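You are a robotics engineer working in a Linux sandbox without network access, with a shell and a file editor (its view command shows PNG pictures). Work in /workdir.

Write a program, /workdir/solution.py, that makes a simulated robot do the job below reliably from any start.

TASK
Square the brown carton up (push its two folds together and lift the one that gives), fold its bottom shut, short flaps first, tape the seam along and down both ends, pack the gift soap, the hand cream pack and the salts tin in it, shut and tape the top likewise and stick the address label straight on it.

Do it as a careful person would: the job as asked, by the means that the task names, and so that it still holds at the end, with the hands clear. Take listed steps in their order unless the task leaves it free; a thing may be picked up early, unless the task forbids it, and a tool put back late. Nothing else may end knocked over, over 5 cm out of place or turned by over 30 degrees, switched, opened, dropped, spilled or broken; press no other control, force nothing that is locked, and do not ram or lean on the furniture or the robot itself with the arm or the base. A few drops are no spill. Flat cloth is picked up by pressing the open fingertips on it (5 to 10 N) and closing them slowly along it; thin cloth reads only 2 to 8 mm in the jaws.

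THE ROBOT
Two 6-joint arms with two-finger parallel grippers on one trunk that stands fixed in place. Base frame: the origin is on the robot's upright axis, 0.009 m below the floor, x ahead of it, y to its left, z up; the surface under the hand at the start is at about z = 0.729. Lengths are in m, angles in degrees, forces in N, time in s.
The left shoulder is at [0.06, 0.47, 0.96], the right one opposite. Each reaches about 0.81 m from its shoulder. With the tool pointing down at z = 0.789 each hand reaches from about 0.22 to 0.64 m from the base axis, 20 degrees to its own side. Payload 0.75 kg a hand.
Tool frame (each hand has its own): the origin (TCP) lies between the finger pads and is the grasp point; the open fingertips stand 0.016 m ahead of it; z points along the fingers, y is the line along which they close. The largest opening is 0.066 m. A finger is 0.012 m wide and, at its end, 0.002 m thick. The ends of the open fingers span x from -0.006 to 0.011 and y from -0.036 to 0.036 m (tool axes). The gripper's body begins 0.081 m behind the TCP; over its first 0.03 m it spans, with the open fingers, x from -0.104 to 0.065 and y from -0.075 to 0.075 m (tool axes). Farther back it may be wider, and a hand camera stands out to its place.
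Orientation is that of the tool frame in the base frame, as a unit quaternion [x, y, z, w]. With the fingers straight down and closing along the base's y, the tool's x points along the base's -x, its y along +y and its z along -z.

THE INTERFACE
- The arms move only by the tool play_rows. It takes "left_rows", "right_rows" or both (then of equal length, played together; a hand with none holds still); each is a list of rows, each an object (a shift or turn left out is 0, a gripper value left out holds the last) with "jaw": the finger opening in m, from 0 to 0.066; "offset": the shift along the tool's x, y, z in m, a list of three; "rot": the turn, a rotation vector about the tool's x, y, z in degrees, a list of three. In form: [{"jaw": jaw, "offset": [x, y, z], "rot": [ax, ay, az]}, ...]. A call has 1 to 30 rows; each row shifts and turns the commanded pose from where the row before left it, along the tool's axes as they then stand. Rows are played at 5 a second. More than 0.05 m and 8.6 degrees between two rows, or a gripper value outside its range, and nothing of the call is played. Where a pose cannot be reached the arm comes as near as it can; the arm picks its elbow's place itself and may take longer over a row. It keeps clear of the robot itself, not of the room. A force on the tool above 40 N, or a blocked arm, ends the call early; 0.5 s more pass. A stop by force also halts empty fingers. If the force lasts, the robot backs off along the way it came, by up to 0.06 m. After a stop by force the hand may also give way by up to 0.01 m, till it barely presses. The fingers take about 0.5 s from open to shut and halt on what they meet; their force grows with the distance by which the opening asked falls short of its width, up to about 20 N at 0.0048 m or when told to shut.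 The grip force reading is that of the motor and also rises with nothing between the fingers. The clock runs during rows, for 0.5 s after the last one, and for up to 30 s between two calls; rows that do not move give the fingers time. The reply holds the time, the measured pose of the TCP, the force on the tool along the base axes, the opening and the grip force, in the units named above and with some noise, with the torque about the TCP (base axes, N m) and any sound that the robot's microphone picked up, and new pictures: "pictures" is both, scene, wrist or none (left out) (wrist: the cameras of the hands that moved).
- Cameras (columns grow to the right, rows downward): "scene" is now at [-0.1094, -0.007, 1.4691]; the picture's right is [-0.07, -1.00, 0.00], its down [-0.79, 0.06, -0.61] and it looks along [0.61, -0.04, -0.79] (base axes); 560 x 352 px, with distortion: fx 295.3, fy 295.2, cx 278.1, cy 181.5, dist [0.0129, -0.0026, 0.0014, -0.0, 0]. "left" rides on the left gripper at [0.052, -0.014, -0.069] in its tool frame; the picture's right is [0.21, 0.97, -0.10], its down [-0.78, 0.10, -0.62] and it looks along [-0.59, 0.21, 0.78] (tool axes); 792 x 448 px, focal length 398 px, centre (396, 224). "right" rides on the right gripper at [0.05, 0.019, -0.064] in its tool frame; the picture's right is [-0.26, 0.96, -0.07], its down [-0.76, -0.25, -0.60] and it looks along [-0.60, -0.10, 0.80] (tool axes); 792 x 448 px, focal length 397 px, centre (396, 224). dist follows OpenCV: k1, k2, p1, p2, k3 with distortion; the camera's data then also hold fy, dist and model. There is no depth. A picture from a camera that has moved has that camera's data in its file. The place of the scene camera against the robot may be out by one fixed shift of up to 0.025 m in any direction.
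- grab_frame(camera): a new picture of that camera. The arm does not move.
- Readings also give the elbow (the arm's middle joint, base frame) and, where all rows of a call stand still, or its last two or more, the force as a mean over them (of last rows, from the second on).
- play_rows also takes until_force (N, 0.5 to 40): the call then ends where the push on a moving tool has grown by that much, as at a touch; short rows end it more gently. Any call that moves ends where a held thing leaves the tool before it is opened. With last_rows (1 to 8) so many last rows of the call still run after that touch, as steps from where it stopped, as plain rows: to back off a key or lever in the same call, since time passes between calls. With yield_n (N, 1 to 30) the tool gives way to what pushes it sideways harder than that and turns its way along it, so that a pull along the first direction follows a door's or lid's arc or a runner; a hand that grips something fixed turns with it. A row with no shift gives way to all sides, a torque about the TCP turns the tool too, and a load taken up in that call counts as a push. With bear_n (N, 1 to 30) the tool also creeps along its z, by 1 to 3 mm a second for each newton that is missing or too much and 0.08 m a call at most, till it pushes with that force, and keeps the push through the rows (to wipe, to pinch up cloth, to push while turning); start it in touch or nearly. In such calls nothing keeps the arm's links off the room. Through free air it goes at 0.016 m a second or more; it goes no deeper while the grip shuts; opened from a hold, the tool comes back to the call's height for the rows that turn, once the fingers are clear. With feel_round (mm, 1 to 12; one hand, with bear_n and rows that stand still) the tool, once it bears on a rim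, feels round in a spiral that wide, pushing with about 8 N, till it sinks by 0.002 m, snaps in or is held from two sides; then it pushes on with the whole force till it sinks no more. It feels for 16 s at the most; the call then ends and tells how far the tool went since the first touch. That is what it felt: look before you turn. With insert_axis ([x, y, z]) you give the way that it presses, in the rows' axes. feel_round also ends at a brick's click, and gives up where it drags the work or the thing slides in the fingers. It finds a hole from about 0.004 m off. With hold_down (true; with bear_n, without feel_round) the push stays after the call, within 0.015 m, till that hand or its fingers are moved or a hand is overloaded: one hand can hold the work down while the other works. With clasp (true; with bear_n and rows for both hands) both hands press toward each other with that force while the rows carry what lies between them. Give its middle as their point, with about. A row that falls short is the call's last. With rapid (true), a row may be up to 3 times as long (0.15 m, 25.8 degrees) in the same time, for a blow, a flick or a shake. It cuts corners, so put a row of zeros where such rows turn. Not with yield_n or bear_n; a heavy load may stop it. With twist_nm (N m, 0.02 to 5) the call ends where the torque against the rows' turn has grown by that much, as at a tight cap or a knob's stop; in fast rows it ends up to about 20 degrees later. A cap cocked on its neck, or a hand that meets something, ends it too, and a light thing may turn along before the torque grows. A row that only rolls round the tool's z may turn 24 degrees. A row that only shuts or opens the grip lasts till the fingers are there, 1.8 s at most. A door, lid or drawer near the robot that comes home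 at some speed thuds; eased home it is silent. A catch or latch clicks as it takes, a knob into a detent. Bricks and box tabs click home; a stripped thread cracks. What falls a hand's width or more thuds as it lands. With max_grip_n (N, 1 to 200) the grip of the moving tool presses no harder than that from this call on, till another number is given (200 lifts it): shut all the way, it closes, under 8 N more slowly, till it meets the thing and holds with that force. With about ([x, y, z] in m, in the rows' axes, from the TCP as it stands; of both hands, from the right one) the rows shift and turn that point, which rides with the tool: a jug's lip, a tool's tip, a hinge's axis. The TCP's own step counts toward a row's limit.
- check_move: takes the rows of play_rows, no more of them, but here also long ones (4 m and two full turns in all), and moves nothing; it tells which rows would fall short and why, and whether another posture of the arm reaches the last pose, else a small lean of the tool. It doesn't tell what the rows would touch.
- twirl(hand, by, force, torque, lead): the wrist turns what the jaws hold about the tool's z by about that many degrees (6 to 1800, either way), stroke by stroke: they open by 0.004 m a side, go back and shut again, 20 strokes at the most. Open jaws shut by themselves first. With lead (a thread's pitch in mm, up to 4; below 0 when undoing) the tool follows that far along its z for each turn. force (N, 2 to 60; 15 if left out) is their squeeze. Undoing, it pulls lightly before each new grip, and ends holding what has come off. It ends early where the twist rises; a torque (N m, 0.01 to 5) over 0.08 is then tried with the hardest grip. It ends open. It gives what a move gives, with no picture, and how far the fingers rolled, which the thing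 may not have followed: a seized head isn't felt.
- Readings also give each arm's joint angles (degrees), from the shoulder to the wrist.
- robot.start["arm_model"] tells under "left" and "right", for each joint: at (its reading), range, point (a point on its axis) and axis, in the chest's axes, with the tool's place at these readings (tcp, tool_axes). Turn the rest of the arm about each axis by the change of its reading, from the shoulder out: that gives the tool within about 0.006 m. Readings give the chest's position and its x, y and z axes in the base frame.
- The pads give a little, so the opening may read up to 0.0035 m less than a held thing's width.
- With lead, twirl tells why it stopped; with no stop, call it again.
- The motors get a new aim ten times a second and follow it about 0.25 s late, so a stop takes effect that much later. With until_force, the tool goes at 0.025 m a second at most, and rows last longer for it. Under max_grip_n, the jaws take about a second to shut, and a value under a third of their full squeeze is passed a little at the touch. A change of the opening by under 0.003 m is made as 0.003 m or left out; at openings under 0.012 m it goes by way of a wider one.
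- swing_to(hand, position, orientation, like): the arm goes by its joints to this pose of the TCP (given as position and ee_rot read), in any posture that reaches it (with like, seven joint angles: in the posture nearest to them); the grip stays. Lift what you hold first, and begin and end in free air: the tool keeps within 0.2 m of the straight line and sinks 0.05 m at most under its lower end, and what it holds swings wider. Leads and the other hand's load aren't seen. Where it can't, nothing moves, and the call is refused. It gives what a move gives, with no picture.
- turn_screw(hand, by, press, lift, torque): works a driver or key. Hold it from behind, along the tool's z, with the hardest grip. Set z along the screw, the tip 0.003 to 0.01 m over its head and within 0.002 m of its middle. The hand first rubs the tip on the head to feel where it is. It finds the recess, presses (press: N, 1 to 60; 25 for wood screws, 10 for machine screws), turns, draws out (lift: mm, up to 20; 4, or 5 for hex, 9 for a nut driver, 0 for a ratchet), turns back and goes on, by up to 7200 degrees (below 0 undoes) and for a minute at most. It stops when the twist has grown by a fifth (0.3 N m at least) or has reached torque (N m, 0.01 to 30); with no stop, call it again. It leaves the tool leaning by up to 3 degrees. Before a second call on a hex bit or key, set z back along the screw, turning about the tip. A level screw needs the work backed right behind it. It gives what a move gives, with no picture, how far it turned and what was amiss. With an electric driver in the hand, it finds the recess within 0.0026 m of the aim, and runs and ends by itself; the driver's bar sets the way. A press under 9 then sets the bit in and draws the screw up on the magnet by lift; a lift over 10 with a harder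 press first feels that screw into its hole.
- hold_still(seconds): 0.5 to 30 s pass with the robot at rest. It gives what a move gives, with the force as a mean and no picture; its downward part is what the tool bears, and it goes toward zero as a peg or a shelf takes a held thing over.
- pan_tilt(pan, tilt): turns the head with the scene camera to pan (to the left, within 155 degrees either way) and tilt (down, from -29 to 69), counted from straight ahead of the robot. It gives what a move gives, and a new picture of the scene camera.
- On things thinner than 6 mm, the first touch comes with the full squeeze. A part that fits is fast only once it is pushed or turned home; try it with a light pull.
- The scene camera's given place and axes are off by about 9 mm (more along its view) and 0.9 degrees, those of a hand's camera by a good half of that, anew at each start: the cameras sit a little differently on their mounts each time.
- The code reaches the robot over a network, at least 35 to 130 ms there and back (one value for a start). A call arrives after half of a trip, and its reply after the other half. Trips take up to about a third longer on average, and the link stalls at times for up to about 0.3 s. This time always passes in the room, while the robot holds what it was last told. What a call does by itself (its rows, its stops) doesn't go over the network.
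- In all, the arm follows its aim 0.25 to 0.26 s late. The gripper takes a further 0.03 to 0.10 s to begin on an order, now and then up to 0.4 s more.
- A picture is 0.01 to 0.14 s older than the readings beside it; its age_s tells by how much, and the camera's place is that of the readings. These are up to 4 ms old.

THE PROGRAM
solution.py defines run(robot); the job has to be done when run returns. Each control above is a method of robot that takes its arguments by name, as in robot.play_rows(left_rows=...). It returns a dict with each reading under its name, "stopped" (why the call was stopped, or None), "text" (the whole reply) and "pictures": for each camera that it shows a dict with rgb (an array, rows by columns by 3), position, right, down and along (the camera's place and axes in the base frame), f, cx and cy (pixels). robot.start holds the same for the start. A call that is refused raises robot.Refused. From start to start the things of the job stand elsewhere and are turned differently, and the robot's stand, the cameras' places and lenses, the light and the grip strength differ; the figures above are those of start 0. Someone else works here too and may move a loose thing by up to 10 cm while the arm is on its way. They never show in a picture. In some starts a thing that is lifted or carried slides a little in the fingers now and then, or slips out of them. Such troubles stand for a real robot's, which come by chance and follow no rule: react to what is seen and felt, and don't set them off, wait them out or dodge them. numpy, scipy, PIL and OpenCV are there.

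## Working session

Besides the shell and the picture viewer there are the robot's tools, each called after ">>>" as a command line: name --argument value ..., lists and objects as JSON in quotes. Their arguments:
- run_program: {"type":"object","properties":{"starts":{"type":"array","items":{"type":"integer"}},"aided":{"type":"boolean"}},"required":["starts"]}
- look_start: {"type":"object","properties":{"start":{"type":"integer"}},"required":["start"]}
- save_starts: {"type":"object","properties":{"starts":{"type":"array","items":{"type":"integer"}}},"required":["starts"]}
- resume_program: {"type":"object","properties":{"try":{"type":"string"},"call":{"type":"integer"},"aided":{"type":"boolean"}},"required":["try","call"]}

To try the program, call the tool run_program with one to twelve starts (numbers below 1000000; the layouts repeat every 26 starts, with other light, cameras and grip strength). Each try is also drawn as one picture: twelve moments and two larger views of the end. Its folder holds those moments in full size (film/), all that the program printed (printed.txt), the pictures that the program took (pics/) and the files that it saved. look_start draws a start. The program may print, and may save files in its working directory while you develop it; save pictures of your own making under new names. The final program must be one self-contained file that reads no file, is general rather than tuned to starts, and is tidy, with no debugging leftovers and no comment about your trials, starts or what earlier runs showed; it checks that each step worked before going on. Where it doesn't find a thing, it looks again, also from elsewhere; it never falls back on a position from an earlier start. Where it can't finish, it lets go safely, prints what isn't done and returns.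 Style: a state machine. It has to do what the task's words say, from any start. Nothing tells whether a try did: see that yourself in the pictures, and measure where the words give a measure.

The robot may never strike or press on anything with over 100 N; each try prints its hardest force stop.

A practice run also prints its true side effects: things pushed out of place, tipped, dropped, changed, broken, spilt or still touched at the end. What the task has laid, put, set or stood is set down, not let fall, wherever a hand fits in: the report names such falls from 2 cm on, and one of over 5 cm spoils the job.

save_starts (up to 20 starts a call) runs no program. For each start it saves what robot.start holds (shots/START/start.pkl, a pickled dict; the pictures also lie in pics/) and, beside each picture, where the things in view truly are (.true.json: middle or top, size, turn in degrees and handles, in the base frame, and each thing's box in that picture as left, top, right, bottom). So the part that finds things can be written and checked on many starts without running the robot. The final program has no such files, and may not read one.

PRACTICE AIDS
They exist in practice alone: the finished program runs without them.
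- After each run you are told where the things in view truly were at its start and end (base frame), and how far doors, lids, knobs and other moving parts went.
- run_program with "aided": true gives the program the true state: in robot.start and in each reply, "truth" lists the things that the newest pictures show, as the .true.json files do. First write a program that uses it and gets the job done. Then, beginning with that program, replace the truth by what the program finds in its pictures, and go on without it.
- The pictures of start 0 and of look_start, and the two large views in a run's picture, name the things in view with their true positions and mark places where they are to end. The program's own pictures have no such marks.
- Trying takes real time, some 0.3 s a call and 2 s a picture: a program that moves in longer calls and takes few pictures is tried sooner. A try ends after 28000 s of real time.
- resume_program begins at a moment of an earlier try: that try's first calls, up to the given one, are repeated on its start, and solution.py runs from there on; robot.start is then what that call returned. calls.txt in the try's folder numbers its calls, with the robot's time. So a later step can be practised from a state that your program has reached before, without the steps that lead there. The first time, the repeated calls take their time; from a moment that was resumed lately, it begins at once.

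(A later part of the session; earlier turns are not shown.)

```bash
cd /workdir && cat src/60_job.py
```

```text
# ---------------------------------------------------------------- the job

WORK_PLACE = vec(0.39, -0.02, 0)
SHORT_FLAP_YAW, TAPING_YAW = -60.0, -22.0
WALL_GRASP = pose((0, -SHORT / 2 - CARD / 2, 0.047), tool_axes(-EZ, EY))
GUN_GRASP = pose((-0.036, -0.018, -0.006), tool_axes(lean(EX, 40), -EY))
GUN_WEIGHT = 3.5
OUTER, INNER = 1, -1
FOLDING_PATH = ((-0.002, 0.058, 2), (0.014, 0.056, 5), (0.028, 0.05, 5.5), (0.04, 0.038, 5), (0.046, 0.02, 4), (0.054, 0.002, 4))


def rest_pose(hand):
    return pose((0.3, 0.55 * SIDE[hand], 1.05), tool_axes(-EZ, EY))


def fingertip(hand, which):
    """The tip of an open hand's finger that is farther from (OUTER) or nearer to (INNER) the other hand."""
    return TIP + which * SIDE[hand] * OPEN / 2 * EY


def facing(hand, inward, slant):
    return tool_axes(lean(inward, slant), -SIDE[hand] * inward)


def at_flap(hand, hinge, inward, up, along=0.0, slant=28.0):
    """The inner fingertip at a place in the frame of a flap's hinge, with the hand leaning away from the carton."""
    T = hinge @ placed(vec(inward, along, up), facing(hand, EX, slant), fingertip(hand, INNER))
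    return within_reach(hand, T, fingertip(hand, INNER))


def on_top(top, x, y, z, way, slant):
    """Both fingertips over a place on the carton's top, the fingers slanting the given way."""
    return top @ placed(vec(x, y, z), tool_axes(lean(level(way), slant), level(way + 90)), TIP + 0.006 * EX)


class Job:
    """The state machine: each state is a method that does one step, checks it and names the next state."""

    def __init__(self, robot):
        self.arms = Arms(robot)
        self.eyes = Eyes(self.arms)
        self.table = 0.725
        self.carton = None
        self.packed = []
        self.state = "calibrate"

    # ------------------------------------------------------------ moves that several states use

    def watching(self, hand, target, distance=0.3, height=0.32):
        """A pose beside and above a point, from which the hand's camera sees it over the fingers."""
        toward = unit((target - vec(0.25, 0.47 * SIDE[hand], 0)) * (1, 1, 0))
        p = vec(*(target - distance * toward)[:2], self.table + height)
        slant = math.degrees(math.atan2(distance + 0.06, p[2] + 0.05 - target[2])) - 45
        return pose(p, tool_axes(lean(toward, slant), np.cross(EZ, toward)))

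    def stand_back(self, *hands):
        self.arms.glide({hand: self.watching(hand, self.carton.middle) for hand in hands or SIDE}, pace=6.0)

    def calibrate(self):
        for hand in SIDE:
            self.arms.swing(hand, rest_pose(hand))
        self.arms.call("pan_tilt", pan=0, tilt=50)
        scene, views = self.eyes.look("scene"), []
        for hand in SIDE:
            for q in SURVEY_POSTURES:
                self.arms.swing(hand, forward(hand, q), like=q)
                self.arms.wait(0.5)
                views.append(self.eyes.look(hand))
            self.arms.swing(hand, rest_pose(hand))
        self.eyes.calibrate(views, scene, self.table)
        self.survey(views, scene)
        return "make_room"

    # ------------------------------------------------------------ squaring the carton up

    def make_room(self):
        """Slides the flat carton till a finger fits beside each fold."""
        arms = self.arms
        self.stand_back()
        carton = self.see_carton("left", "right")
        left_fold, _, right_fold, _ = carton.corners()
        along = carton.place[:3, 0]
        edge = np.outer(np.linspace(-1, 1, 11), (TALL / 2 + FLAP) * carton.place[:3, 2])

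        def room(shift):
            left, right = left_fold + shift, right_fold + shift
            return min(self.tray.gap(left) - 0.02, self.tray.gap(left + edge), self.board.gap(right) - 0.008, self.board.gap(right + edge) + 0.005,
                       np.linalg.norm((right - 0.015 * along - apply(self.gun, ROLL))[:2]) - ROLL_RADIUS - 0.026,
                       *[good.gap(left + 0.02 * along) - 0.028 for good in self.goods.values()])

        if room(0) < 0.003:
            shifts = [vec(x, y, 0) for x in np.linspace(-0.06, 0.06, 13) for y in np.linspace(-0.06, 0.06, 25)]
            shift = max(shifts, key=lambda s: min(room(s), 0.009) - 0.08 * np.linalg.norm(s))
            down = within_reach("right", placed(vec(*carton.middle[:2], self.table + 0.011), facing("right", along, 0), TIP))
            arms.glide({"right": within_reach("right", shifted(down, 0.08 * EZ))})
            arms.move({"right": down}, speed=0.06)
            arms.press({"right": -6 * EZ})
            arms.move({"right": within_reach("right", shifted(down, shift))}, speed=0.02, push={"right": 2 * unit(shift + 1e-6) - 6 * EZ})
            arms.press({"right": -4 * EZ})
            arms.move({"right": within_reach("right", shifted(arms["right"].aim, 0.08 * EZ))}, push={"right": NO_PUSH})
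            DEV.log("shift", shift)  #D
        return "square_up"

    def square_up(self):
        """Pushes the two folds together, lifts the right one and bends the creases past square so that they stay."""
        arms = self.arms
        self.stand_back()
        carton = self.see_carton("left", "right")
        left_fold = vec(*carton.corners()[0, :2], self.table)
        along = carton.place[:3, 0]
        travel = np.clip(left_fold[1] - LONG / 2 + 0.2, 0.07, 0.14)

        def left(angle, out=0.0, up=0.0025):
            roll, slant = np.interp(angle, (8, 17), (0, 90)), np.interp(angle, (40, 90), (0, 43))
            axes = turn(np.cross(EZ, along), slant) @ turn(EZ, roll) @ facing("left", -along, 16)
            p = left_fold + (out - travel * min(1.0, 1 - cos(angle))) * along + (up + 0.035 * sin(slant) ** 2) * EZ
            return placed(p, axes, fingertip("left", OUTER) + 0.013 * EX)

        def right(angle, out=0.0, up=0.005):
            slant = np.interp(angle, (60, 95, 100), (14, 0, -8))
            back = LONG + SHORT * cos(angle) + travel * min(1.0, 1 - cos(angle)) + out
            p = left_fold - back * along + (SHORT * sin(angle) + up + OPEN * max(0.0, sin(-slant))) * EZ
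            return within_reach("right", placed(p, facing("right", along, slant), fingertip("right", OUTER)), fingertip("right", OUTER), 0.59)

        def bend(angle, force, **options):
            arms.move({"left": left(angle), "right": right(angle)}, push={"left": -force * along, "right": force * along},
                      point=fingertip("left", OUTER), **options)
            DEV.st("a%d" % angle); DEV.lines[-1] += " span %.0f" % (1e3 * np.linalg.norm(apply(arms["left"].pose, fingertip("left", OUTER)) - apply(arms["right"].pose, fingertip("right", OUTER))))  #D

        arms.glide({"left": left(2, 0.006, 0.08), "right": right(2, 0.006, 0.09)})
        arms.move({"left": left(2, 0.006), "right": right(2, 0.006)}, speed=0.05)
        arms.settle("left", "right", tolerance=0.001)
        arms.move({"left": left(2), "right": right(2)}, speed=0.01)
        bend(2, 8, least=8)
        bend(8, 16, least=10)
        for angle, force in ((17, 15), (26, 13), (36, 10), (46, 7.5), (60, 5), (75, 3), (95, 2), (100, 1.5)):
            bend(angle, force, speed=0.04)
        arms.press({"left": NO_PUSH, "right": along - 6 * EZ})
        arms.move({"left": [left(100, 0.02, 0.06), left(70, 0.16, 0.2)]})
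        DEV.st("alone")  #D
        arms.move({"right": [right(angle) for angle in (108, 117, 126, 135)]}, speed=0.04)
        DEV.st("over"); DEV.state("", ["right"])  #D
        arms.wait(12)
        arms.move({"right": [right(120, 0, 0.01), right(105, 0, 0.025), right(95, 0, 0.1)]}, speed=0.05, push={"right": NO_PUSH})
        DEV.st("free")  #D
        return "stand_up"

    def stand_up(self):
        arms = self.arms
        self.stand_back()
        carton = self.see_carton("left", "right")
        roof = pose(carton.corners()[1:3].mean(0), carton.place[:3, :3])

        def at(tilt, back):
            return roof @ pose((0, CARD / 2, -0.047 - back), turn(EX, tilt) @ tool_axes(EZ, -EY))

        arms.glide({"right": shifted(at(30, 0.11), 0.08 * EZ)})
        arms.move({"right": [at(30, 0.11), at(22, 0.06), at(10, 0.025), at(2, -0.002)]}, speed=0.06)
        arms.play({"right": [at(0, 0)] * 5}, jaws={"right": 0.0})
        DEV.st("pinch"); DEV.state("", ["right"])  #D
        lying = at(0, 0) @ inverse(WALL_GRASP)
        standing = pose(WORK_PLACE + (self.table + FLAP + TALL / 2 + 0.001) * EZ, turn(EZ, SHORT_FLAP_YAW))
        way = [shifted(between(lying, standing, t), (0.05 - 0.03 * t + 0.05 * sin(180 * t)) * EZ) for t in np.linspace(0, 1, 9)]
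        arms.move({"right": [K @ WALL_GRASP for K in way]}, speed=0.08, turning=30, push={"right": EZ})
        arms.move({"right": standing @ WALL_GRASP}, speed=0.03, push={"right": NO_PUSH})
        self.carton = Carton(standing, 180 - carton.angle)
        self.leave_wall()
        DEV.st("stands")  #D
        return "fold_short_flaps"

    def leave_wall(self):
        self.arms.grip("right", 0.04, rows=2)
        self.arms.move({"right": within_reach("right", shifted(self.arms["right"].aim, 0.13 * EZ))}, speed=0.08, jaws={"right": OPEN})

    def set_carton(self, yaw, place=WORK_PLACE):
        """Looks at the open carton, and moves it by its right wall if it stands awry."""
        arms = self.arms
        for _ in range(3):
            self.stand_back()
            carton = self.see_carton("left", "right")
            goal = pose(place + carton.middle[2] * EZ, turn(EZ, yaw))
            if np.linalg.norm(goal[:3, 3] - carton.middle) < 0.02 and abs(wrap(heading(carton.place[:, 0]) - yaw)) < 6:
                return carton
            grasp = shifted(carton.place @ WALL_GRASP, SHORT / 2 * cos(carton.angle) * carton.place[:3, 0])
            arms.glide({"right": within_reach("right", shifted(grasp, 0.13 * EZ))})
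            arms.move({"right": grasp}, speed=0.07)
            arms.grip("right", 0.0, rows=2)
            end = goal @ inverse(carton.place) @ grasp
            arms.move({"right": [shifted(grasp, 0.004 * EZ), shifted(end, 0.004 * EZ), end]}, speed=0.05, turning=20)
            carton.place = goal
            self.leave_wall()
            DEV.st("set")  #D
        raise Trouble("the carton does not stay where it is put")

    # ------------------------------------------------------------ folding an end shut

    def fold(self, hand, hinge, along):
        """Pushes a flap over while the other hand backs the carton up."""
        other, inward = OTHER[hand], hinge[:3, 0]
        for r, up, force in FOLDING_PATH:
            ahead, down = force * unit((up, r))
            self.arms.move({hand: at_flap(hand, hinge, r, up, along), other: self.arms[other].aim}, speed=0.03,
                           push={hand: ahead * inward - down * EZ, other: self.arms[other].push[2] * EZ - ahead * inward})
        DEV.st("folded"); DEV.state("")  #D

    def fold_pair(self, hinges, along=0.0):
        """Folds two opposite flaps in; each hand ends with one fingertip on its flap and one beside the wall."""
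        arms = self.arms
        left, right = (lambda *place, hand=hand: at_flap(hand, hinges[hand], *place, along) for hand in SIDE)
        arms.glide({"left": left(-0.025, 0.1), "right": right(-0.025, 0.1)})
        arms.move({"left": left(-0.015, 0.058), "right": [right(-0.02, 0.05), right(-0.014, -0.012), right(-0.006, -0.012)]}, speed=0.06)
        DEV.st("ready")  #D
        self.fold("left", hinges["left"], along)
        arms.move({"right": [right(-0.02, -0.005), right(-0.015, 0.058)]}, speed=0.08)
        self.fold("right", hinges["right"], along)

    def fold_short_flaps(self):
        arms = self.arms
        carton = self.set_carton(SHORT_FLAP_YAW)
        hinges = {"left": carton.hinge(NEAR), "right": carton.hinge(FAR)}
        self.fold_pair(hinges)
        deep = ((0.05, -0.02), (0.045, -0.035), (0.04, -0.045), (0.033, -0.055))[:2 if self.packed else 4]
        arms.move({hand: [at_flap(hand, hinges[hand], *place) for place in deep] for hand in SIDE}, speed=0.04)
        DEV.st("over")  #D
        arms.wait(10)
        arms.move({hand: [at_flap(hand, hinges[hand], *place) for place in ((0.05, -0.02), (0.04, 0.05), (0.02, 0.14))] for hand in SIDE}, speed=0.08, push=dict.fromkeys(SIDE, NO_PUSH))
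        DEV.st("shorts")  #D
        return "fold_long_flaps"

    def fold_long_flaps(self):
        arms = self.arms
        carton = self.set_carton(TAPING_YAW)
        hinges = {"left": carton.hinge(LEFT), "right": carton.hinge(RIGHT)}
        self.fold_pair(hinges, -0.02)
        return "hold_shut"

    def hold_shut(self):
        """The left hand takes both long flaps over, so that the right one is free for the tape gun."""
        arms, top = self.arms, self.carton.top()
        hinges = {"left": self.carton.hinge(LEFT), "right": self.carton.hinge(RIGHT)}
        astride = lambda y, z: on_top(top, -0.075, y, z, -45, 40)
        arms.move({"left": [at_flap("left", hinges["left"], *place, -0.02) for place in ((0.04, 0.04), (0.01, 0.08))]}, speed=0.08, push={"left": NO_PUSH})
        arms.move({"left": astride(0.035, 0.07)}, jaws={"left": 0.05})
        DEV.st("left off")  #D
        arms.move({"left": [astride(*place) for place in ((0.02, 0.04), (0.008, 0.02), (0, 0))]}, speed=0.04)
        arms.press({"left": -10 * EZ})
        DEV.st("left on"); DEV.state("")  #D
        arms.move({"right": [at_flap("right", hinges["right"], *place, -0.02) for place in ((0.04, 0.04), (-0.03, 0.1))]}, speed=0.08, push={"right": NO_PUSH})
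        DEV.st("right off")  #D
        return "take_gun"

    # ------------------------------------------------------------ taping

    def gun_load(self, tool, force=NO_PUSH):
        """The push that carries the gun and presses its roller on with a force."""
        lever = lambda point: apply(tool @ self.gun_in_hand, point) - tool[:3, 3]
        return np.r_[GUN_WEIGHT * EZ + force, np.cross(lever((0.01, 0, 0)), GUN_WEIGHT * EZ) + np.cross(lever(ROLLER), force)]

    def gun_at(self, x, z, tilt, y=0.0):
        """The tool pose that has the gun's roller at a place in the frame of the carton's top, nose down and tilted ahead."""
        nose = lean(EX, tilt)
        gun = placed(vec(x, y, z), np.column_stack([nose, np.cross(-EY, nose), -EY]), ROLLER)
        return self.carton.top() @ gun @ inverse(self.gun_in_hand)

    def take_gun(self):
        arms = self.arms
        grasp = self.gun @ GUN_GRASP
        arms.glide({"right": shifted(grasp, 0.15 * EZ)})
        self.see_gun()
        grasp = self.gun @ GUN_GRASP
        arms.move({"right": [shifted(grasp, 0.06 * EZ), grasp]}, speed=0.07)
        DEV.state("", ["right"])  #D
        arms.grip("right", 0.0, rows=3)
        DEV.gun("shut")  #D
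        self.gun_in_hand = inverse(GUN_GRASP)
        arms.move({"right": shifted(grasp, 0.03 * EZ)}, speed=0.03, push={"right": self.gun_load(grasp)})
        arms.move({"right": shifted(grasp, 0.15 * EZ)}, speed=0.08)
        DEV.gun("up")  #D
        return "tape"

    def tape(self):
        """Rolls the tape up the far wall, along the seam and down the near wall, and cuts it."""
        arms, top, at = self.arms, self.carton.top(), self.gun_at
        wall = LONG / 2 + CARD + ROLLER_RADIUS

        def roll(x, z, tilt, back, down, speed=0.03):
            T = at(x, z, tilt)
            arms.move({"right": T}, speed=speed, least=4, point=apply(self.gun_in_hand, ROLLER),
                      push={"right": self.gun_load(T, top[:3, :3] @ vec(-back, 0, -down))})
            DEV.gun("%.0f,%.0f,%d f%d,%d" % (x * 1e3, z * 1e3, tilt, back, down))  #D

        arms.glide({"right": at(0.0, 0.06, 15, -0.2)}, push={"right": self.gun_load(at(0, 0, 15))})
        arms.move({"right": [at(0.07, 0.04, 8, -0.12), at(0.07, 0.035, 8)]}, speed=0.08)
        self.see_held_gun()
        arms.move({"right": [at(wall + 0.02, 0.035, 8), at(wall + 0.015, -0.03, 8)]}, speed=0.08)
        roll(wall + 0.01, -0.05, 8, 0, 0)
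        arms.settle("right")
        roll(wall, -0.05, 8, 6, -2, speed=0.007)
        roll(wall, -0.008, 8, 6, -4)
        roll(wall - 0.002, 0.017, 8, 1.5, -1)
        roll(0.105, 0.017, 8, 0.5, 0)
        roll(0.1, ROLLER_RADIUS, 8, 0.5, 7)
        roll(-0.005, ROLLER_RADIUS, 5, 0.5, 7)
        arms.move({"left": shifted(arms["left"].aim, 0.02 * EZ)}, speed=0.04, push={"left": NO_PUSH})
        arms.move({"left": [on_top(top, -0.075, 0.05, 0.02, -65, 45), on_top(top, -0.03, 0.06, 0.02, -90, 50)]})
        arms.move({"left": on_top(top, -0.03, 0.06, 0, -90, 50)}, speed=0.04)
        arms.press({"left": -14 * EZ})
        DEV.st("aside")  #D
        self.see_held_gun()
        roll(-0.075, ROLLER_RADIUS, 57, 0.5, 7, speed=0.05)
        roll(-0.108, ROLLER_RADIUS, 57, 0.5, 7)
        roll(-wall - 0.004, 0.008, 57, 0.5, 2)
        roll(-wall, -0.01, 57, -1, 1)
        roll(-wall, -0.012, 57, -7, 0)
        roll(-wall, -0.055, 57, -7, 0)
        roll(-wall, -0.055, 45, -6, 0)
        roll(-wall - 0.02, -0.055, 38, 0, 0)
        arms.move({"right": [at(-wall - 0.02, -0.02, 40), at(-wall - 0.015, 0.04, 40, -0.14)]}, speed=0.06)
        DEV.st("taped")  #D
        return "return_gun"

    def return_gun(self):
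        arms = self.arms
        arms.move({"left": shifted(arms["left"].aim, vec(0, 0.05, 0.06))}, speed=0.08, push={"left": NO_PUSH}, jaws={"left": OPEN})
        down = self.gun @ inverse(self.gun_in_hand)
        arms.move({"right": self.gun_at(0.0, 0.06, 15, -0.2)})
        arms.glide({"right": shifted(down, 0.15 * EZ)}, push={"right": self.gun_load(down)})
        arms.move({"right": shifted(down, 0.05 * EZ)}, speed=0.08)
        DEV.gun("hover")  #D
        arms.move({"right": down}, speed=0.03)
        arms.press({"right": NO_PUSH})
        arms.grip("right", 0.05, rows=2)
        arms.move({"right": shifted(down, 0.15 * EZ)}, speed=0.08, jaws={"right": OPEN})
        return "take_label" if self.packed else "turn_over"
```

```bash
cd /workdir && cat dev/harness.py dev/aid.py dev/x.py dev/x_flip.py mk.py ed.py off.py
```

```text
# ================================================================ development harness (not in the final program)
import sys, pickle, os, traceback, time, base64, zlib, copy


def freeze(o):
    if isinstance(o, View): return None
    if isinstance(o, Arms): return ("@Arms", {h: freeze(a) for h, a in o.items()}, o.heard)
    if type(o).__module__ == Job.__module__ and hasattr(o, "__dict__"):
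        return ("@obj", type(o).__name__, {k: freeze(v) for k, v in vars(o).items() if not (k in ("arms", "eyes") and not isinstance(o, Job))})
    if isinstance(o, dict): return {k: freeze(v) for k, v in o.items()}
    if isinstance(o, list): return [freeze(v) for v in o]
    return copy.deepcopy(o)


def thaw(o, job):
    if isinstance(o, tuple) and len(o) and isinstance(o[0], str) and o[0] == "@Arms":
        for h, a in o[1].items(): vars(job.arms[h]).update(a[2])
        job.arms.heard = o[2]
        return job.arms
    if isinstance(o, tuple) and len(o) and isinstance(o[0], str) and o[0] == "@obj":
        x = job if o[1] == "Job" else job.eyes if o[1] == "Eyes" else object.__new__(globals()[o[1]])
        vars(x).update({k: thaw(v, job) for k, v in o[2].items()})
        return x
    if isinstance(o, dict): return {k: thaw(v, job) for k, v in o.items()}
    if isinstance(o, list): return [thaw(v, job) for v in o]
    return o


def fmt(v, n=0, k=1):
    return ",".join("%.*f" % (n, x * k) for x in np.ravel(v))


class Dev:
    def __init__(self):
        self.rec, self.lines, self.pics, self.calls, self.truth, self.fresh, self.keep, self.job, self.snaps = [], [], [], 0, {}, {}, {}, None, {}
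        self.now = {}

    def wrap(self, robot):
        dev = self

        class W:
            Refused = robot.Refused
            start = robot.start

            def __getattr__(self, name):
                def call(**kw):
                    dev.calls += 1
                    try:
                        r = getattr(robot, name)(**kw)
                    except robot.Refused as e:
                        dev.log("REFUSED", name, e)
                        raise
                    dev.seen(r)
                    dev.rec.append(dict(call=dev.calls, what=(name, {k: len(v) if k.endswith("_rows") else v for k, v in kw.items()}), state=dev.job and dev.job.state,
                                        reply={k: v for k, v in r.items() if k not in ("pictures", "text") or k == "text" and r.get("stopped")}))
                    if dev.job:
                        for h, a in dev.job.arms.items():
                            if h + "_position" in r: a.read(r)
                        dev.mark()
                    if r.get("heard") and str(r["heard"]).strip("[]'") != "rip": dev.log("heard", r["heard"])
                    if r.get("stopped"): dev.log("STOPPED", r["stopped"])
                    return r
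                return call
        self.robot = W()
        self.seen(robot.start)
        return self.robot

    def mark(self):
        self.snaps[self.calls] = freeze(self.job)

    def seen(self, r):
        self.now = {**self.now, **r}
        if r.get("truth"):
            self.fresh = {t["name"]: t for t in r["truth"]}
            self.truth.update(self.fresh)
        for cam, p in (r.get("pictures") or {}).items():
            self.pics.append(dict(call=self.calls, cam=cam, tag=self.job.state if self.job else "", truth=dict(self.truth), fresh=list(self.fresh),
                                  reading={k: v for k, v in self.now.items() if k not in ("pictures", "truth", "text", "arm_model")},
                                  png=cv2.imencode(".png", p["rgb"][:, :, ::-1])[1], pic={k: v for k, v in p.items() if k != "rgb"}))

    def log(self, *a):
        with np.printoptions(precision=4, suppress=True, linewidth=200):
            self.lines.append("[%d] " % self.calls + " ".join(("%.4f" % x if isinstance(x, float) else str(x)) for x in a))

    def snap(self, cam="scene", tag=""):
        v = self.job.eyes.look(cam)
        self.pics[-1]["tag"] += ":" + tag
        return v

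    def state(self, tag, hands=("left", "right")):
        for h in hands:
            a = self.job.arms[h]; M = a.pose
            self.log(tag, h[0], "p", fmt(M[:3, 3], 0, 1e3), "e", fmt((M - a.aim)[:3, 3], 1, 1e3), "r", fmt(rotvec(M[:3, :3] @ a.aim[:3, :3].T)),
                     "F", fmt(self.now[h + "_contact_force"]), "j%.1f" % (a.opening * 1000))

    def save(self):
        pickle.dump(dict(rec=self.rec, pics=self.pics, snaps=self.snaps, keep=self.keep, truth0=RESUME["truth"] if RESUME else {}), open("dev.pkl", "wb"))
        open("log.txt", "w").write("\n".join(self.lines) + "\n")


DEV = Dev()


class Halt(BaseException):
    pass


def enter(job):
    DEV.mark()
    DEV.log("==", job.state, "t=%.0f" % DEV.now.get("time_s", 0))
    if job.state in STOP and DEV.rec: raise Halt()


def run(robot):
    if RESUME:
        DEV.calls = RESUME["call"]; DEV.truth = dict(RESUME["truth"])
    robot = DEV.wrap(robot)
    try:
        if RESUME: robot.start = DEV.now = {**RESUME["reading"], **robot.start}
        job = DEV.job = Job(robot)
        if RESUME:
            thaw(RESUME["job"], job)
            job.state = FIRST or job.state
        if hasattr(job, "work"):
            job.work()
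        else:
            while job.state:
                enter(job)
                job.state = getattr(job, job.state)()
    except Halt:
        pass
    except Exception:
        DEV.log("TROUBLE", " ".join("%s:%d" % (f.name, f.lineno) for f in traceback.extract_tb(sys.exc_info()[2])[1:]), repr(sys.exc_info()[1]))
        print("ERR")
    DEV.save()


# ---------------- truth in place of perception
def tr(name):
    return DEV.truth.get(name) or DEV.truth.get("brown carton " + name)


def true_carton(like, truth=None, fresh=None):
    truth = truth or DEV.truth; fresh = {k: truth[k] for k in (fresh or DEV.fresh)}
    if sum("wall" in k for k in fresh) == 0: fresh = truth
    g = lambda n: fresh.get("brown carton " + n)
    a = np.mean([180 - g(n)["now"] if n == "back wall" else g(n)["now"] for n in ("left wall", "right wall", "back wall") if g(n)])
    M = Carton(np.eye(4), a); c = M.corners(); P, Q = [], []
    for side, (n, corner) in enumerate((("left", 1), ("back", 2), ("right", 3), ("front", None))):
        w = g(n + " wall") or (fresh.get("brown carton") if n == "front" else None)
        if w:
            P.append((c[side] + c[(side + 1) % 4]) / 2 - CARD / 2 * M.hinge(side)[:3, 0]); Q.append(w["centre"])
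            if corner:
                for e in (-0.1, 0.1):
                    P.append(c[corner] + e * EZ); Q.append(np.array(w["pivot"]) - e * np.array(w["axis"]))
    P, Q = np.array(P), np.array(Q); R = Rotation.align_vectors(Q - Q.mean(0), P - P.mean(0))[0].as_matrix()
    M.place = pose(Q.mean(0) - R @ P.mean(0), R)
    options = [Carton(M.place @ pose(R=F), b) for F, b in ((np.eye(3), a), (turn(EZ, 180), a), (turn(EX, 180), 180 - a), (turn(EY, 180), 180 - a))]
    C = max(options, key=lambda C: np.trace(C.place[:3, :3].T @ like.place[:3, :3])) if like else options[0]
    for side, n in enumerate(("left", "back", "right", "front")):
        for end, e in enumerate(("bottom", "top")):
            f = truth.get("brown carton %s %s flap" % (n, e))
            if f:
                k = min(itertools.product(range(2), range(4)), key=lambda k: np.linalg.norm((C.hinge(k[1], k[0]) - M.hinge(side, end))[:3, 3]))
                C.flaps[k] = f["now"]
    return C


def describe(C):
    z = C.place[:3, 2]; tilt = math.degrees(math.acos(min(1, np.abs(C.place[2, :3]).max())))
    return "%s y%.0f t%.0f a%.0f" % (fmt(C.middle, 0, 1e3), heading(C.place[:, 0]), tilt, C.angle) + (" FLNR " + fmt(C.flaps[UPPER]) if np.abs(C.flaps[UPPER]).max() > 3 else "")


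def st(tag):
    DEV.snap("scene", tag)
    DEV.log(tag, describe(true_carton(DEV.job.carton)))


def true_gun(job):
    g = DEV.fresh.get("red tape gun")
    if not g: return None
    G = job.arms["right"].pose @ inverse(GUN_GRASP)
    a = unit(G[:3, :3] @ vec(-0.094, -0.018, 0)); b = unit(np.array(g["handles"][0]) - g["centre"])
    return pose(g["centre"] + job.bias, spin(np.degrees(np.cross(a, b))) @ G[:3, :3])


def gun(tag):
    job = DEV.job; DEV.snap("right", tag); G = true_gun(job); a = job.arms["right"]; D = GUN_GRASP @ inverse(a.pose) @ G
    DEV.log(tag, "roller", fmt(apply(inverse(job.carton.top()) @ G, ROLLER), 0, 1e3), "slip", fmt(apply(D, GUN_GRASP[:3, 3]) - GUN_GRASP[:3, 3], 0, 1e3), fmt(rotvec(D[:3, :3])), "j%.1f" % (a.opening * 1e3), job.arms.heard[-4:]); job.arms.heard = ""


DEV.st = st; DEV.gun = gun


class Aid:
    def survey(self, views, scene):
        self.table = tr("tape board")["foot_top_z"][0]
        h = DEV.keep["points"][:, 2] - self.table
        self.bias = (np.median(h[(h > 0.009) & (h < 0.021)]) - 0.0125) * EZ
        self.table += self.bias[2]
        DEV.snap("scene")
        self.carton = true_carton(None)

    def see_carton(self, *hands):
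        for h in hands: self.eyes.look(h)
        self.eyes.look("scene")
        self.carton = true_carton(self.carton)
        self.carton.place = shifted(self.carton.place, self.bias)
        DEV.log("seen", describe(self.carton))
        if not hasattr(self, "tray"): self.see_things()
        return self.carton

    def see_things(self):
        B = lambda t: Block(t["centre"] + self.bias, t["yaw"], t["size"])
        self.tray, self.board = B(tr("order tray")), B(tr("tape board"))
        self.gun = B(tr("red tape gun")).place
        self.goods = {g: B(tr(g)) for g in GOODS}

    def see_gun(self):
        self.eyes.look("right"); t = tr("red tape gun"); self.gun = pose(t["centre"] + self.bias, turn(EZ, t["yaw"]))

    def see_held_gun(self):
        for c in ("left", "scene", "right"): self.eyes.look(c)
        if not globals().get("DRY"): self.gun_in_hand = inverse(self.arms["right"].pose) @ true_gun(self)


for _k, _v in vars(Aid).items():
    if not _k.startswith("_") and not hasattr(Job, _k): setattr(Job, _k, _v)
def peek(self, hand, target, way, dist, dip):
    d = lean(level(way), 90 - dip); C = pose(target - dist * d, tool_axes(d, -EZ))
    best = None
    for r in range(0, 360, 15):
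        T = C @ pose(R=turn(EZ, r)) @ pose(R=turn(EX, -8)) @ inverse(self.eyes.on_tool[hand])
        for q in postures(hand, T, 5):
            c = np.abs(q - USUAL_POSTURE)[3:].sum()
            if best is None or c < best[0]: best = c, T
    self.arms.swing(hand, best[1]); self.arms.wait(0.5); DEV.snap(hand, "peek")
def x(self):
    self.return_gun(); self.stand_back(); DEV.st("back"); DEV.log("back")
    top = self.carton.top()
    peek(self, "left", apply(top, (0.1, 0, -0.02)), -135, 0.2, 50)
    self.stand_back("left")
    peek(self, "right", apply(top, (-0.1, 0, -0.02)), 20, 0.2, 45)
Job.x = x


def experiment(robot):
    global GRASP
    A = dev_arms(robot)
    c, u, t, GRASP = RESUME["mark"]
    A.move({"left": shifted(A.aim["left"], 0.06 * EZ + 0.05 * u)}, speed=0.06, push={"left": 0 * EZ})
    A.move({"right": gun_pose(vec(0.45, -0.2, 0.95), t, 15) @ GRASP}, speed=0.1)
    T = pose([0.431, -0.274, 0.764], turn(EZ, 9)) @ pose((-0.036, -0.018, -0.006), tool_axes(lean(EX, 38), -EY))
    A.glide("right", shifted(T, 0.15 * EZ))
    A.move({"right": shifted(T, 0.04 * EZ)}, speed=0.06)
    A.move({"right": T}, speed=0.03, push={"right": 0 * EZ}); A.grip("right", 0.066, 2)
    A.move({"right": shifted(T, 0.15 * EZ)}, speed=0.06); st("back"); gun()
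    K = carton(); c = K[:3, 3] - 0.015 * EZ
    def hold(h, gap, z, dip, roll):
        n = SIDE[h] * u
        R = turn(np.cross(-n, -EZ), dip) @ turn(u, roll) @ tool_axes(-n, SIDE[h] * t)
        return tip(c + z * EZ + n * (0.079 + gap + 0.007 * math.sin(math.radians(dip))), R)
    DEV.marks = {DEV.calls: (c, u, t)}
    both = lambda gap, z, dl, dr, roll, d=0: {"left": shifted(hold("left", gap, z, dl, roll), d * EX), "right": shifted(hold("right", gap, z, dr, 180), d * EX)}
    A.glide("left", both(0.04, 0.1, 30, 30, 0)["left"])
    A.glide("right", both(0.04, 0.1, 30, 30, 0)["right"], like=vec(50, 0, 140, 0, -30, 0))
    A.move(both(0.02, 0, 25, 30, 0), speed=0.08, jaws={"left": 0.066, "right": 0.0}); st("beside")
    A.move(both(-0.002, 0, 25, 30, 0), speed=0.03)
    A.play({h: [A.aim[h]] * 6 for h in SIDE}, push={h: -SIDE[h] * 11 * u for h in SIDE}); st("clasp"); DEV.state("")
    A.move(both(-0.002, 0.075, 0, 30, 0, 0.03), speed=0.05); st("lift"); DEV.state("")
    for r in (-45, -90, -135, -180):
        A.move(both(-0.002, 0.075, 0, 30, r, 0.03), spin=30); st("roll%d" % r)
    DEV.state("")
    A.move(both(-0.002, 0.0, 40, 40, -180, 0.03), speed=0.05); st("low")
    A.move(both(-0.002, -0.047, 45, 45, -180, 0.03), speed=0.03); st("down"); DEV.state("")
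    A.play({h: [A.aim[h]] * 5 for h in SIDE}, push={h: 0 * u for h in SIDE})
    A.move(both(0.02, -0.03, 45, 45, -180, 0.03), speed=0.03); st("free")
#!/usr/bin/env python3
"""mk.py [-r RUN[:start] CALL|STATE] [-f FIRST] [-s STOP,..] [--final] [--dry] extra...: builds solution.py from src/*.py (+ dev/harness.py + dev/extra.py)"""
import sys, pickle, base64, zlib, py_compile, show, glob, argparse, re
ap = argparse.ArgumentParser(); ap.add_argument('-r', nargs=2); ap.add_argument('-f'); ap.add_argument('-s', default=''); ap.add_argument('-o', default='/workdir/solution.py')
ap.add_argument('--final', action='store_true'); ap.add_argument('--dry', action='store_true'); ap.add_argument('extra', nargs='*'); a = ap.parse_args()
s = ''.join(open(f).read() for f in sorted(glob.glob('/workdir/src/*.py')))
if a.final:
    s = ''.join(l for l in s.splitlines(True) if not l.rstrip().endswith('#D'))
else:
    s += open('/workdir/dev/harness.py').read() + 'STOP = %r\nFIRST = %r\nRESUME = None\n' % (a.s.split(','), a.f)
    if a.r:
        d = pickle.load(open(show.rundir(a.r[0]) + '/dev.pkl', 'rb'))
        if a.r[1].isdigit(): call = int(a.r[1])
        else:
            name, _, nth = a.r[1].partition('#')
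            call = int(re.findall(r'\[(\d+)\] == %s ' % name, open(show.rundir(a.r[0]) + '/log.txt').read())[int(nth or 0)])
        truth = dict(d['truth0']); reading = {}
        if d['pics'] and d['pics'][0]['call'] <= call: truth.update(d['pics'][0]['truth']); reading.update(d['pics'][0]['reading'])
        for r in d['rec']:
            if r['call'] <= call: truth.update({t['name']: t for t in r['reply'].get('truth') or []}); reading.update(r['reply'])
        if 'left_position' not in reading: reading = dict([r['reply'] for r in d['rec'] if 'left_position' in r['reply']][0])
        reading.pop('truth', 0)
        blob = dict(truth=truth, job=d['snaps'][call], call=call, reading=reading)
        s += 'RESUME = pickle.loads(zlib.decompress(base64.b64decode(%r)))\n' % base64.b64encode(zlib.compress(pickle.dumps(blob)))
        print('resume', show.rundir(a.r[0])[9:], call)
    s += ''.join(open('/workdir/dev/' + f + '.py').read() for f in a.extra)
open(a.o, 'w').write(s); py_compile.compile(a.o, doraise=True)
if a.dry:
    import dry; dry.main(*([a.r[0], call] if a.r else []))
"""helpers for editing src: put(file, 'def name', text) replaces a def/class block; sub(file, old, new)"""
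import re, glob
def path(f): return glob.glob('/workdir/src/%s*' % f)[0] if str(f)[0].isdigit() else '/workdir/' + f
def sub(f, old, new, n=1):
    p = path(f); s = open(p).read(); assert s.count(old) == n or (n == 0 and old in s), (s.count(old), old); open(p, 'w').write(s.replace(old, new))
def put(f, text, after=None):
    """replaces the def of the same name and indent (first line of text), or adds it after another def / at the end"""
    p = path(f); L = open(p).read().split('\n'); text = text.strip('\n')
    m = re.search(r'^( *)(def|class) (\w+)', text, re.M); ind = m.group(1)
    def span(name):
        for i, l in enumerate(L):
            if re.match(r'%s(def|class) %s\b' % (ind, name), l):
                j = i + 1
                while j < len(L) and (not L[j].strip() or L[j].startswith(ind + ' ')): j += 1
                while not L[j - 1].strip(): j -= 1
                while L[i - 1].startswith(ind + '@'): i -= 1
                return i, j
    s = span(m.group(3)); gap = [''] * (1 if ind else 2)
    if s: L[s[0]:s[1]] = text.split('\n')
    elif after: j = span(after)[1]; L[j:j] = gap + text.split('\n')
    else:
        while not L[-1].strip(): L.pop()
        L += gap + text.split('\n') + ['']
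    open(p, 'w').write('\n'.join(L))
def puts(f, text, after=None):
    ind = re.search(r'^( *)(def|class) ', text, re.M).group(1)
    for part in re.split(r'\n\n+(?=%s(?:def|class|@)\b)' % ind, text.strip('\n')):
        put(f, part, after); after = re.search(r'(?:def|class) (\w+)', part).group(1)
def drop(f, name, ind='    '):
    put(f, '%sdef %s(): @@DROP' % (ind, name)); p = path(f); s = open(p).read()
    open(p, 'w').write(re.sub(r'\n\n+ *def \w+\(\): @@DROP', '', s))
"""offline helpers: the program's module, and views of a recorded run placed by that run's calibration"""
import sys; sys.path.insert(0,'/workdir')
import show, pickle, subprocess, numpy as np, cv2, dry, os
np.set_printoptions(precision=4, suppress=True, linewidth=180)
_p='/workdir/tmp/_off%d.py'%os.getpid()
subprocess.run(['/workdir/mk.py','-o',_p]+(['aid'] if os.path.exists('/workdir/dev/aid.py') else []),check=True)
S = dry.module(_p); os.remove(_p)
def record(run): return pickle.load(open(show.rundir(run)+'/dev.pkl','rb'))
def job_of(d, call=None):
    class R: start=[p['reading'] for p in d['pics'] if 'left_position' in p['reading']][0]
    job=S.Job(R); S.DEV.job=job
    S.thaw(d['snaps'][max(c for c in d['snaps'] if call is None or c<=call)],job); return job
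def view_of(job,p):
    pic=dict(p['pic'],rgb=cv2.imdecode(p['png'],1)[:,:,::-1]); c=p['cam']
    v=S.View(c,pic,np.delete(np.array(p['reading'][c+'_joint angles'],float),2) if c!='scene' else None); job.eyes.place(v); return v
```

```bash
cd /workdir && ls runs | tail -30 && ls runs/061_start1 && ./lg 061_start1 170 | head -90
```

```text
041_start19
042_start19
043_start19
044_start19
045_start19
046_start19
046_start3
046_start8
047_start12
047_start19
047_start22
047_start5
048_start10
048_start22
049_start22
050_start22
051_start22
052_start22
053_start22
054_start22
055_start22
056_start22
057_start22
058_start22
059_start22
060_start22
061_start1
061_start2
061_start3
061_start4
calls.txt
dev.pkl
film
film.png
log.txt
pics
printed.txt
solution.pyTraceback (most recent call last):
  File "<string>", line 1, in <module>
    import show; print(show.rundir('061_start1'))
                       ~~~~~~~~~~~^^^^^^^^^^^^^^
  File "/workdir/show.py", line 7, in rundir
    return sorted(glob.glob('/workdir/runs/%03d_start%s' % (int(n), st or '*')))[0]
                                                            ~~~^^^
ValueError: invalid literal for int() with base 10: '061_start1'
cat: /log.txt: No such file or directory
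```

```bash
cd /workdir && ./lg 61:1 150 | head -100; cat dry.py; cat show.py | head -60
```

```text
0 == calibrate t=0
66 ba 5198 882 [0.202  0.3758 0.6992] [ 59 234 292 311 308 205 250 239  47 233  38 139 223 234 310 235 362 286 197 146]
66 cal 0.8,0.1,0.0,-1.4,-0.9,5.3,4.9,1.9,1.0,-0.2,0.3,0.1,-0.2,-0.1 0.2,0.0,0.1,-1.7,0.5,-0.7,-0.3,-1.9,-0.8,-0.4,0.0,0.0,0.2,0.1
66 scene 66 6.9,-3.9,-21.1,0.4,0.7,0.2 [0.4413 0.6552 1.3146]
67 == make_room t=74
71 seen 413,-37,728 y85 t0 a2
71 == square_up t=97
75 seen 413,-37,728 y85 t0 a2
80 settle l p 438,125,748 e -0.8,-0.1,-0.3 r -0,0,-0 F 2,0,-3 j65.9
80 settle r p 400,-199,755 e 0.0,0.7,0.1 r 1,0,0 F 0,-0,5 j65.9
83 a2 414,-35,727 y85 t0 a2 span 370
85 a8 414,-35,732 y85 t0 a6 span 369
87 a17 413,-34,746 y85 t0 a17 span 375
89 a26 412,-37,758 y86 t0 a27 span 370
91 a36 411,-43,770 y86 t0 a38 span 362
93 a46 411,-51,781 y86 t0 a49 span 349
95 a60 408,-65,792 y86 t1 a64 span 328
97 a75 406,-81,802 y86 t2 a79 span 301
99 a95 406,-90,804 y87 t3 a98 span 262
101 a100 406,-84,803 y87 t3 a104 span 255
104 alone 405,-90,798 y87 t0 a99
106 over 405,-53,777 y87 t0 a135
106  r p 405,-68,854 e -5.6,2.9,1.4 r 1,1,1 F -12,-15,6 j65.4
109 free 400,-111,799 y87 t0 a92
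109 == stand_up t=155
113 seen 400,-111,800 y87 t0 a92
117 pinch 407,-108,801 y88 t1 a91
117  r p 353,-104,879 e -0.3,0.5,1.5 r 0,0,0 F -0,-6,4 j2.6
123 stands 395,-21,847 y-59 t0 a96
123 == fold_short_flaps t=187
128 seen 395,-21,849 y-59 t0 a96
131 ready 394,-20,847 y-59 t0 a96
138 folded 392,-20,847 y-59 t0 a93 FLNR 0,0,86,-2
138  l p 347,59,900 e 0.9,1.7,3.7 r -0,-0,0 F -6,8,7 j65.9
138  r p 471,-153,884 e 2.0,1.3,1.8 r 0,-0,-1 F 4,1,3 j65.4
146 folded 394,-22,847 y-58 t0 a93 FLNR 86,0,87,-2
146  l p 347,56,897 e 1.6,-1.0,1.2 r -0,-0,0 F 4,-2,7 j65.9
146  r p 446,-102,899 e 1.4,-1.5,2.7 r 0,-0,0 F 3,-0,8 j65.9
148 over 394,-22,847 y-58 t0 a93 FLNR 143,0,148,-2
151 shorts 392,-21,847 y-60 t0 a93 FLNR 96,0,98,-2
151 == fold_long_flaps t=238
155 seen 392,-21,849 y-60 t0 a93 FLNR 96,0,98,-2
163 set 392,-14,847 y-23 t0 a93 FLNR 89,0,92,-1
167 seen 393,-14,849 y-23 t0 a93 FLNR 89,0,92,-1
170 ready 393,-13,847 y-23 t0 a93 FLNR 89,0,92,-1
177 folded 396,-12,847 y-24 t0 a93 FLNR 90,83,92,-1
177  l p 402,47,905 e 1.5,1.3,5.6 r -1,-0,0 F 2,0,11 j65.9
177  r p 361,-128,886 e 0.1,0.7,0.0 r 0,0,-0 F -5,-5,1 j65.4
185 folded 396,-12,847 y-24 t0 a92 FLNR 90,86,90,86
185  l p 401,46,902 e 1.2,0.9,2.2 r -0,-0,0 F -2,2,7 j65.9
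185  r p 386,-73,902 e 0.5,0.5,2.3 r 0,-0,-0 F -7,-8,8 j65.9
185 == hold_shut t=298
188 left off 396,-12,847 y-24 t0 a92 FLNR 89,50,90,87
191 left on 396,-12,847 y-24 t0 a92 FLNR 90,90,90,90
191  l p 325,23,918 e 3.7,2.3,1.3 r -0,-1,-0 F 7,-7,14 j49.8
191  r p 385,-73,898 e 0.4,1.1,-1.5 r 0,-0,-0 F -5,-5,4 j65.9
193 right off 396,-12,847 y-24 t0 a92 FLNR 90,90,90,90
193 == take_gun t=309
197  r p 400,-325,751 e 0.4,-0.2,-1.9 r 0,-0,-0 F -4,-4,7 j65.6
199 shut roller 304,-236,-143 slip 1,2,1 -0,0,-1 j21.8 
202 up roller 302,-234,-25 slip 2,2,2 -2,11,-0 j21.8 
202 == tape t=327
210 136,-50,8 f0,0 roller 135,3,-57 slip -1,-1,-2 -2,11,-0 j21.8 
213 settle r p 525,-69,1030 e -0.8,-0.8,-0.2 r -0,0,-0 F 4,4,-11 j21.8
215 126,-50,8 f6,-2 roller 126,5,-47 slip -1,-2,-2 -2,11,3 j22.2 rip
217 126,-8,8 f6,-4 roller 127,5,-5 slip -0,-2,-2 -2,10,5 j22.4 rip
219 124,17,8 f1,-1 roller 106,5,24 slip 0,-1,-2 -2,10,-0 j21.8 
221 105,17,8 f0,0 roller 101,2,16 slip 0,-2,-2 -2,10,-0 j21.8 
223 100,12,8 f0,7 roller 99,-0,13 slip 0,-2,-2 -2,10,-0 j21.8 rip
224 heard rip, rip, rip
225 -5,12,5 f0,7 roller -2,-4,13 slip 1,-1,-1 -2,10,0 j21.8  rip
230 aside 395,-11,847 y-24 t0 a93 FLNR 90,90,90,90
234 heard rip, rip, rip, rip
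235 -75,12,57 f0,7 roller -74,-7,12 slip 2,1,-1 -2,10,0 j21.9  rip
237 -108,12,57 f0,7 roller -109,-5,11 slip 1,0,-1 -2,10,0 j21.9 rip
239 -130,8,57 f0,2 roller -134,-3,8 slip 1,1,-1 -2,10,-0 j21.8 
241 -126,-10,57 f-1,1 roller -126,2,-6 slip 2,1,-1 -2,11,-1 j21.8 
243 -126,-12,57 f-7,0 roller -126,0,-11 slip 2,1,-1 -2,9,-5 j22.6 rip
245 -126,-55,57 f-7,0 roller -126,4,-53 slip 1,1,-1 -2,11,-7 j22.9 rip
246 heard snap
247 -126,-55,45 f-6,0 roller -127,3,-58 slip 1,1,-1 -2,11,-7 j22.9 snap
249 -146,-55,38 f0,0 roller -156,-0,-63 slip 2,1,-1 -2,10,-6 j22.9 
251 taped 395,-12,847 y-24 t0 a93 FLNR 90,90,90,90
251 == return_gun t=387
256 hover roller 309,-246,-90 slip 5,3,2 -2,11,-4 j22.6 
260 == turn_over t=408
"""dry run of solution.py against a kinematic mock"""
import sys, pickle, numpy as np, show, importlib.util, os
def module(path='/workdir/solution.py'):
    spec = importlib.util.spec_from_file_location('S', path); S = importlib.util.module_from_spec(spec); spec.loader.exec_module(S); return S
def main(run=None, call=None, start=19):
    S = module()
    st = pickle.load(open('/workdir/shots/%d/start.pkl' % start, 'rb')); pics = dict(st['pictures']); truth = {}
    if run:
        d = show.load(run); truth = S.RESUME['truth']; st = {**st, **S.RESUME['reading']}
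        for p in d['pics']:
            if p['call'] <= call + 1: pics[p['cam']] = p['pic']
    class R:
        class Refused(Exception): pass
        start = {**st, 'truth': list(truth.values())}
        now = dict(start)
        def reply(s, **k):
            for h, a in S.DEV.job.arms.items():
                q = a.aim_joints - a.zero; T = S.forward(h, q)
                s.now.update({h + '_position': T[:3, 3].tolist(), h + '_ee_rot': S.Rotation.from_matrix(T[:3, :3]).as_quat().tolist(), h + '_joint angles': np.insert(q, 2, 0).tolist(), h + '_opening': a.jaw})
            return {**s.now, 'stopped': None, 'pictures': {}, **k}
        def swing_to(s, **k): return s.reply()
        def play_rows(s, **k):
            for h in S.SIDE:
                for r in k.get(h + '_rows', []):
                    o, w = r.get('offset', [0, 0, 0]), r.get('rot', [0, 0, 0])
                    if np.linalg.norm(o) > 0.05 or np.linalg.norm(w) > 8.6: raise s.Refused('row too long %s %s' % (o, w))
            return s.reply()
        def grab_frame(s, camera): return s.reply(pictures={camera: pics[camera]})
        def pan_tilt(s, **k): return s.grab_frame('scene')
        def hold_still(s, **k): return s.reply()
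    os.chdir('/workdir/tmp'); S.DRY = True; S.run(R())
    bad = [l for l in S.DEV.lines if 'JUMP' in l or 'REFUSED' in l or 'TROUBLE' in l]
    print('dry:', S.DEV.calls, 'calls', ' '.join(l.split()[2] for l in S.DEV.lines if '] ==' in l)[:300], *[l[:200] for l in bad[:3]], sep='\n' if bad else ' ')
#!/usr/bin/env python3
"""show.py RUN [indices...] [-c cols] [-s scale] [--crop x0,y0,x1,y1]: mosaic of a run's pictures in tmp/a.png"""
import sys, pickle, glob, argparse, cv2, numpy as np
def rundir(r):
    n, _, st = str(r).partition(':')
    if n == 'l': n = max(int(d.split('/')[-1].split('_')[0]) for d in glob.glob('/workdir/runs/*_start*'))
    return sorted(glob.glob('/workdir/runs/%03d_start%s' % (int(n), st or '*')))[0]
def load(r):
    d = pickle.load(open(glob.glob(rundir(r) + '/**/dev.pkl', recursive=True)[0], 'rb'))
    for p in d['pics']:
        p['pic']['rgb'] = cv2.imdecode(p['png'], 1)[:, :, ::-1].copy()
    return d
def mosaic(ims, cols):
    h = max(i.shape[0] for i in ims); w = max(i.shape[1] for i in ims)
    cols = min(cols, len(ims)); rows = -(-len(ims) // cols)
    out = np.zeros((rows * h, cols * w, 3), np.uint8)
    for k, i in enumerate(ims):
        out[k // cols * h:k // cols * h + i.shape[0], k % cols * w:k % cols * w + i.shape[1]] = i
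    return out
if __name__ == '__main__':
    ap = argparse.ArgumentParser(); ap.add_argument('run'); ap.add_argument('idx', nargs='*', type=int)
    ap.add_argument('-c', type=int, default=2); ap.add_argument('-s', type=float, default=1); ap.add_argument('--crop', default='150,105,414,254'); ap.add_argument('--cam'); ap.add_argument('-l', action='store_true'); ap.add_argument('-t')
    a = ap.parse_args(); d = load(a.run); ims = []
    for k, p in enumerate(d['pics']):
        if a.l: print(k, p['call'], p['cam'], p['tag'], end='; ')
        if (a.idx and k not in a.idx) or (not a.idx and p['call'] == 0) or (a.cam and p['cam'] not in a.cam) or (a.t and a.t not in p['tag']): continue
        im = p['pic']['rgb'][:, :, ::-1]
        if p['cam'] == 'scene':
            x0, y0, x1, y1 = map(int, a.crop.split(',')); f = 792 / (x1 - x0) * a.s
            im = cv2.resize(im[y0:y1, x0:x1], None, fx=f, fy=f, interpolation=cv2.INTER_CUBIC)
        else:
            if p['pic']['down'][2] > 0: im = im[::-1, ::-1]
            im = cv2.resize(im, None, fx=a.s, fy=a.s, interpolation=cv2.INTER_AREA if a.s < 1 else cv2.INTER_CUBIC)
        im = im.copy(); t = '%d c%d %s %s' % (k, p['call'], p['cam'][0], p['tag'])
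        cv2.putText(im, t, (3, 14), 0, 0.5, (0, 0, 0), 3); cv2.putText(im, t, (3, 14), 0, 0.5, (0, 255, 255), 1); ims.append(im)
    if ims: cv2.imwrite('/workdir/tmp/a.png', mosaic(ims, a.c))
```

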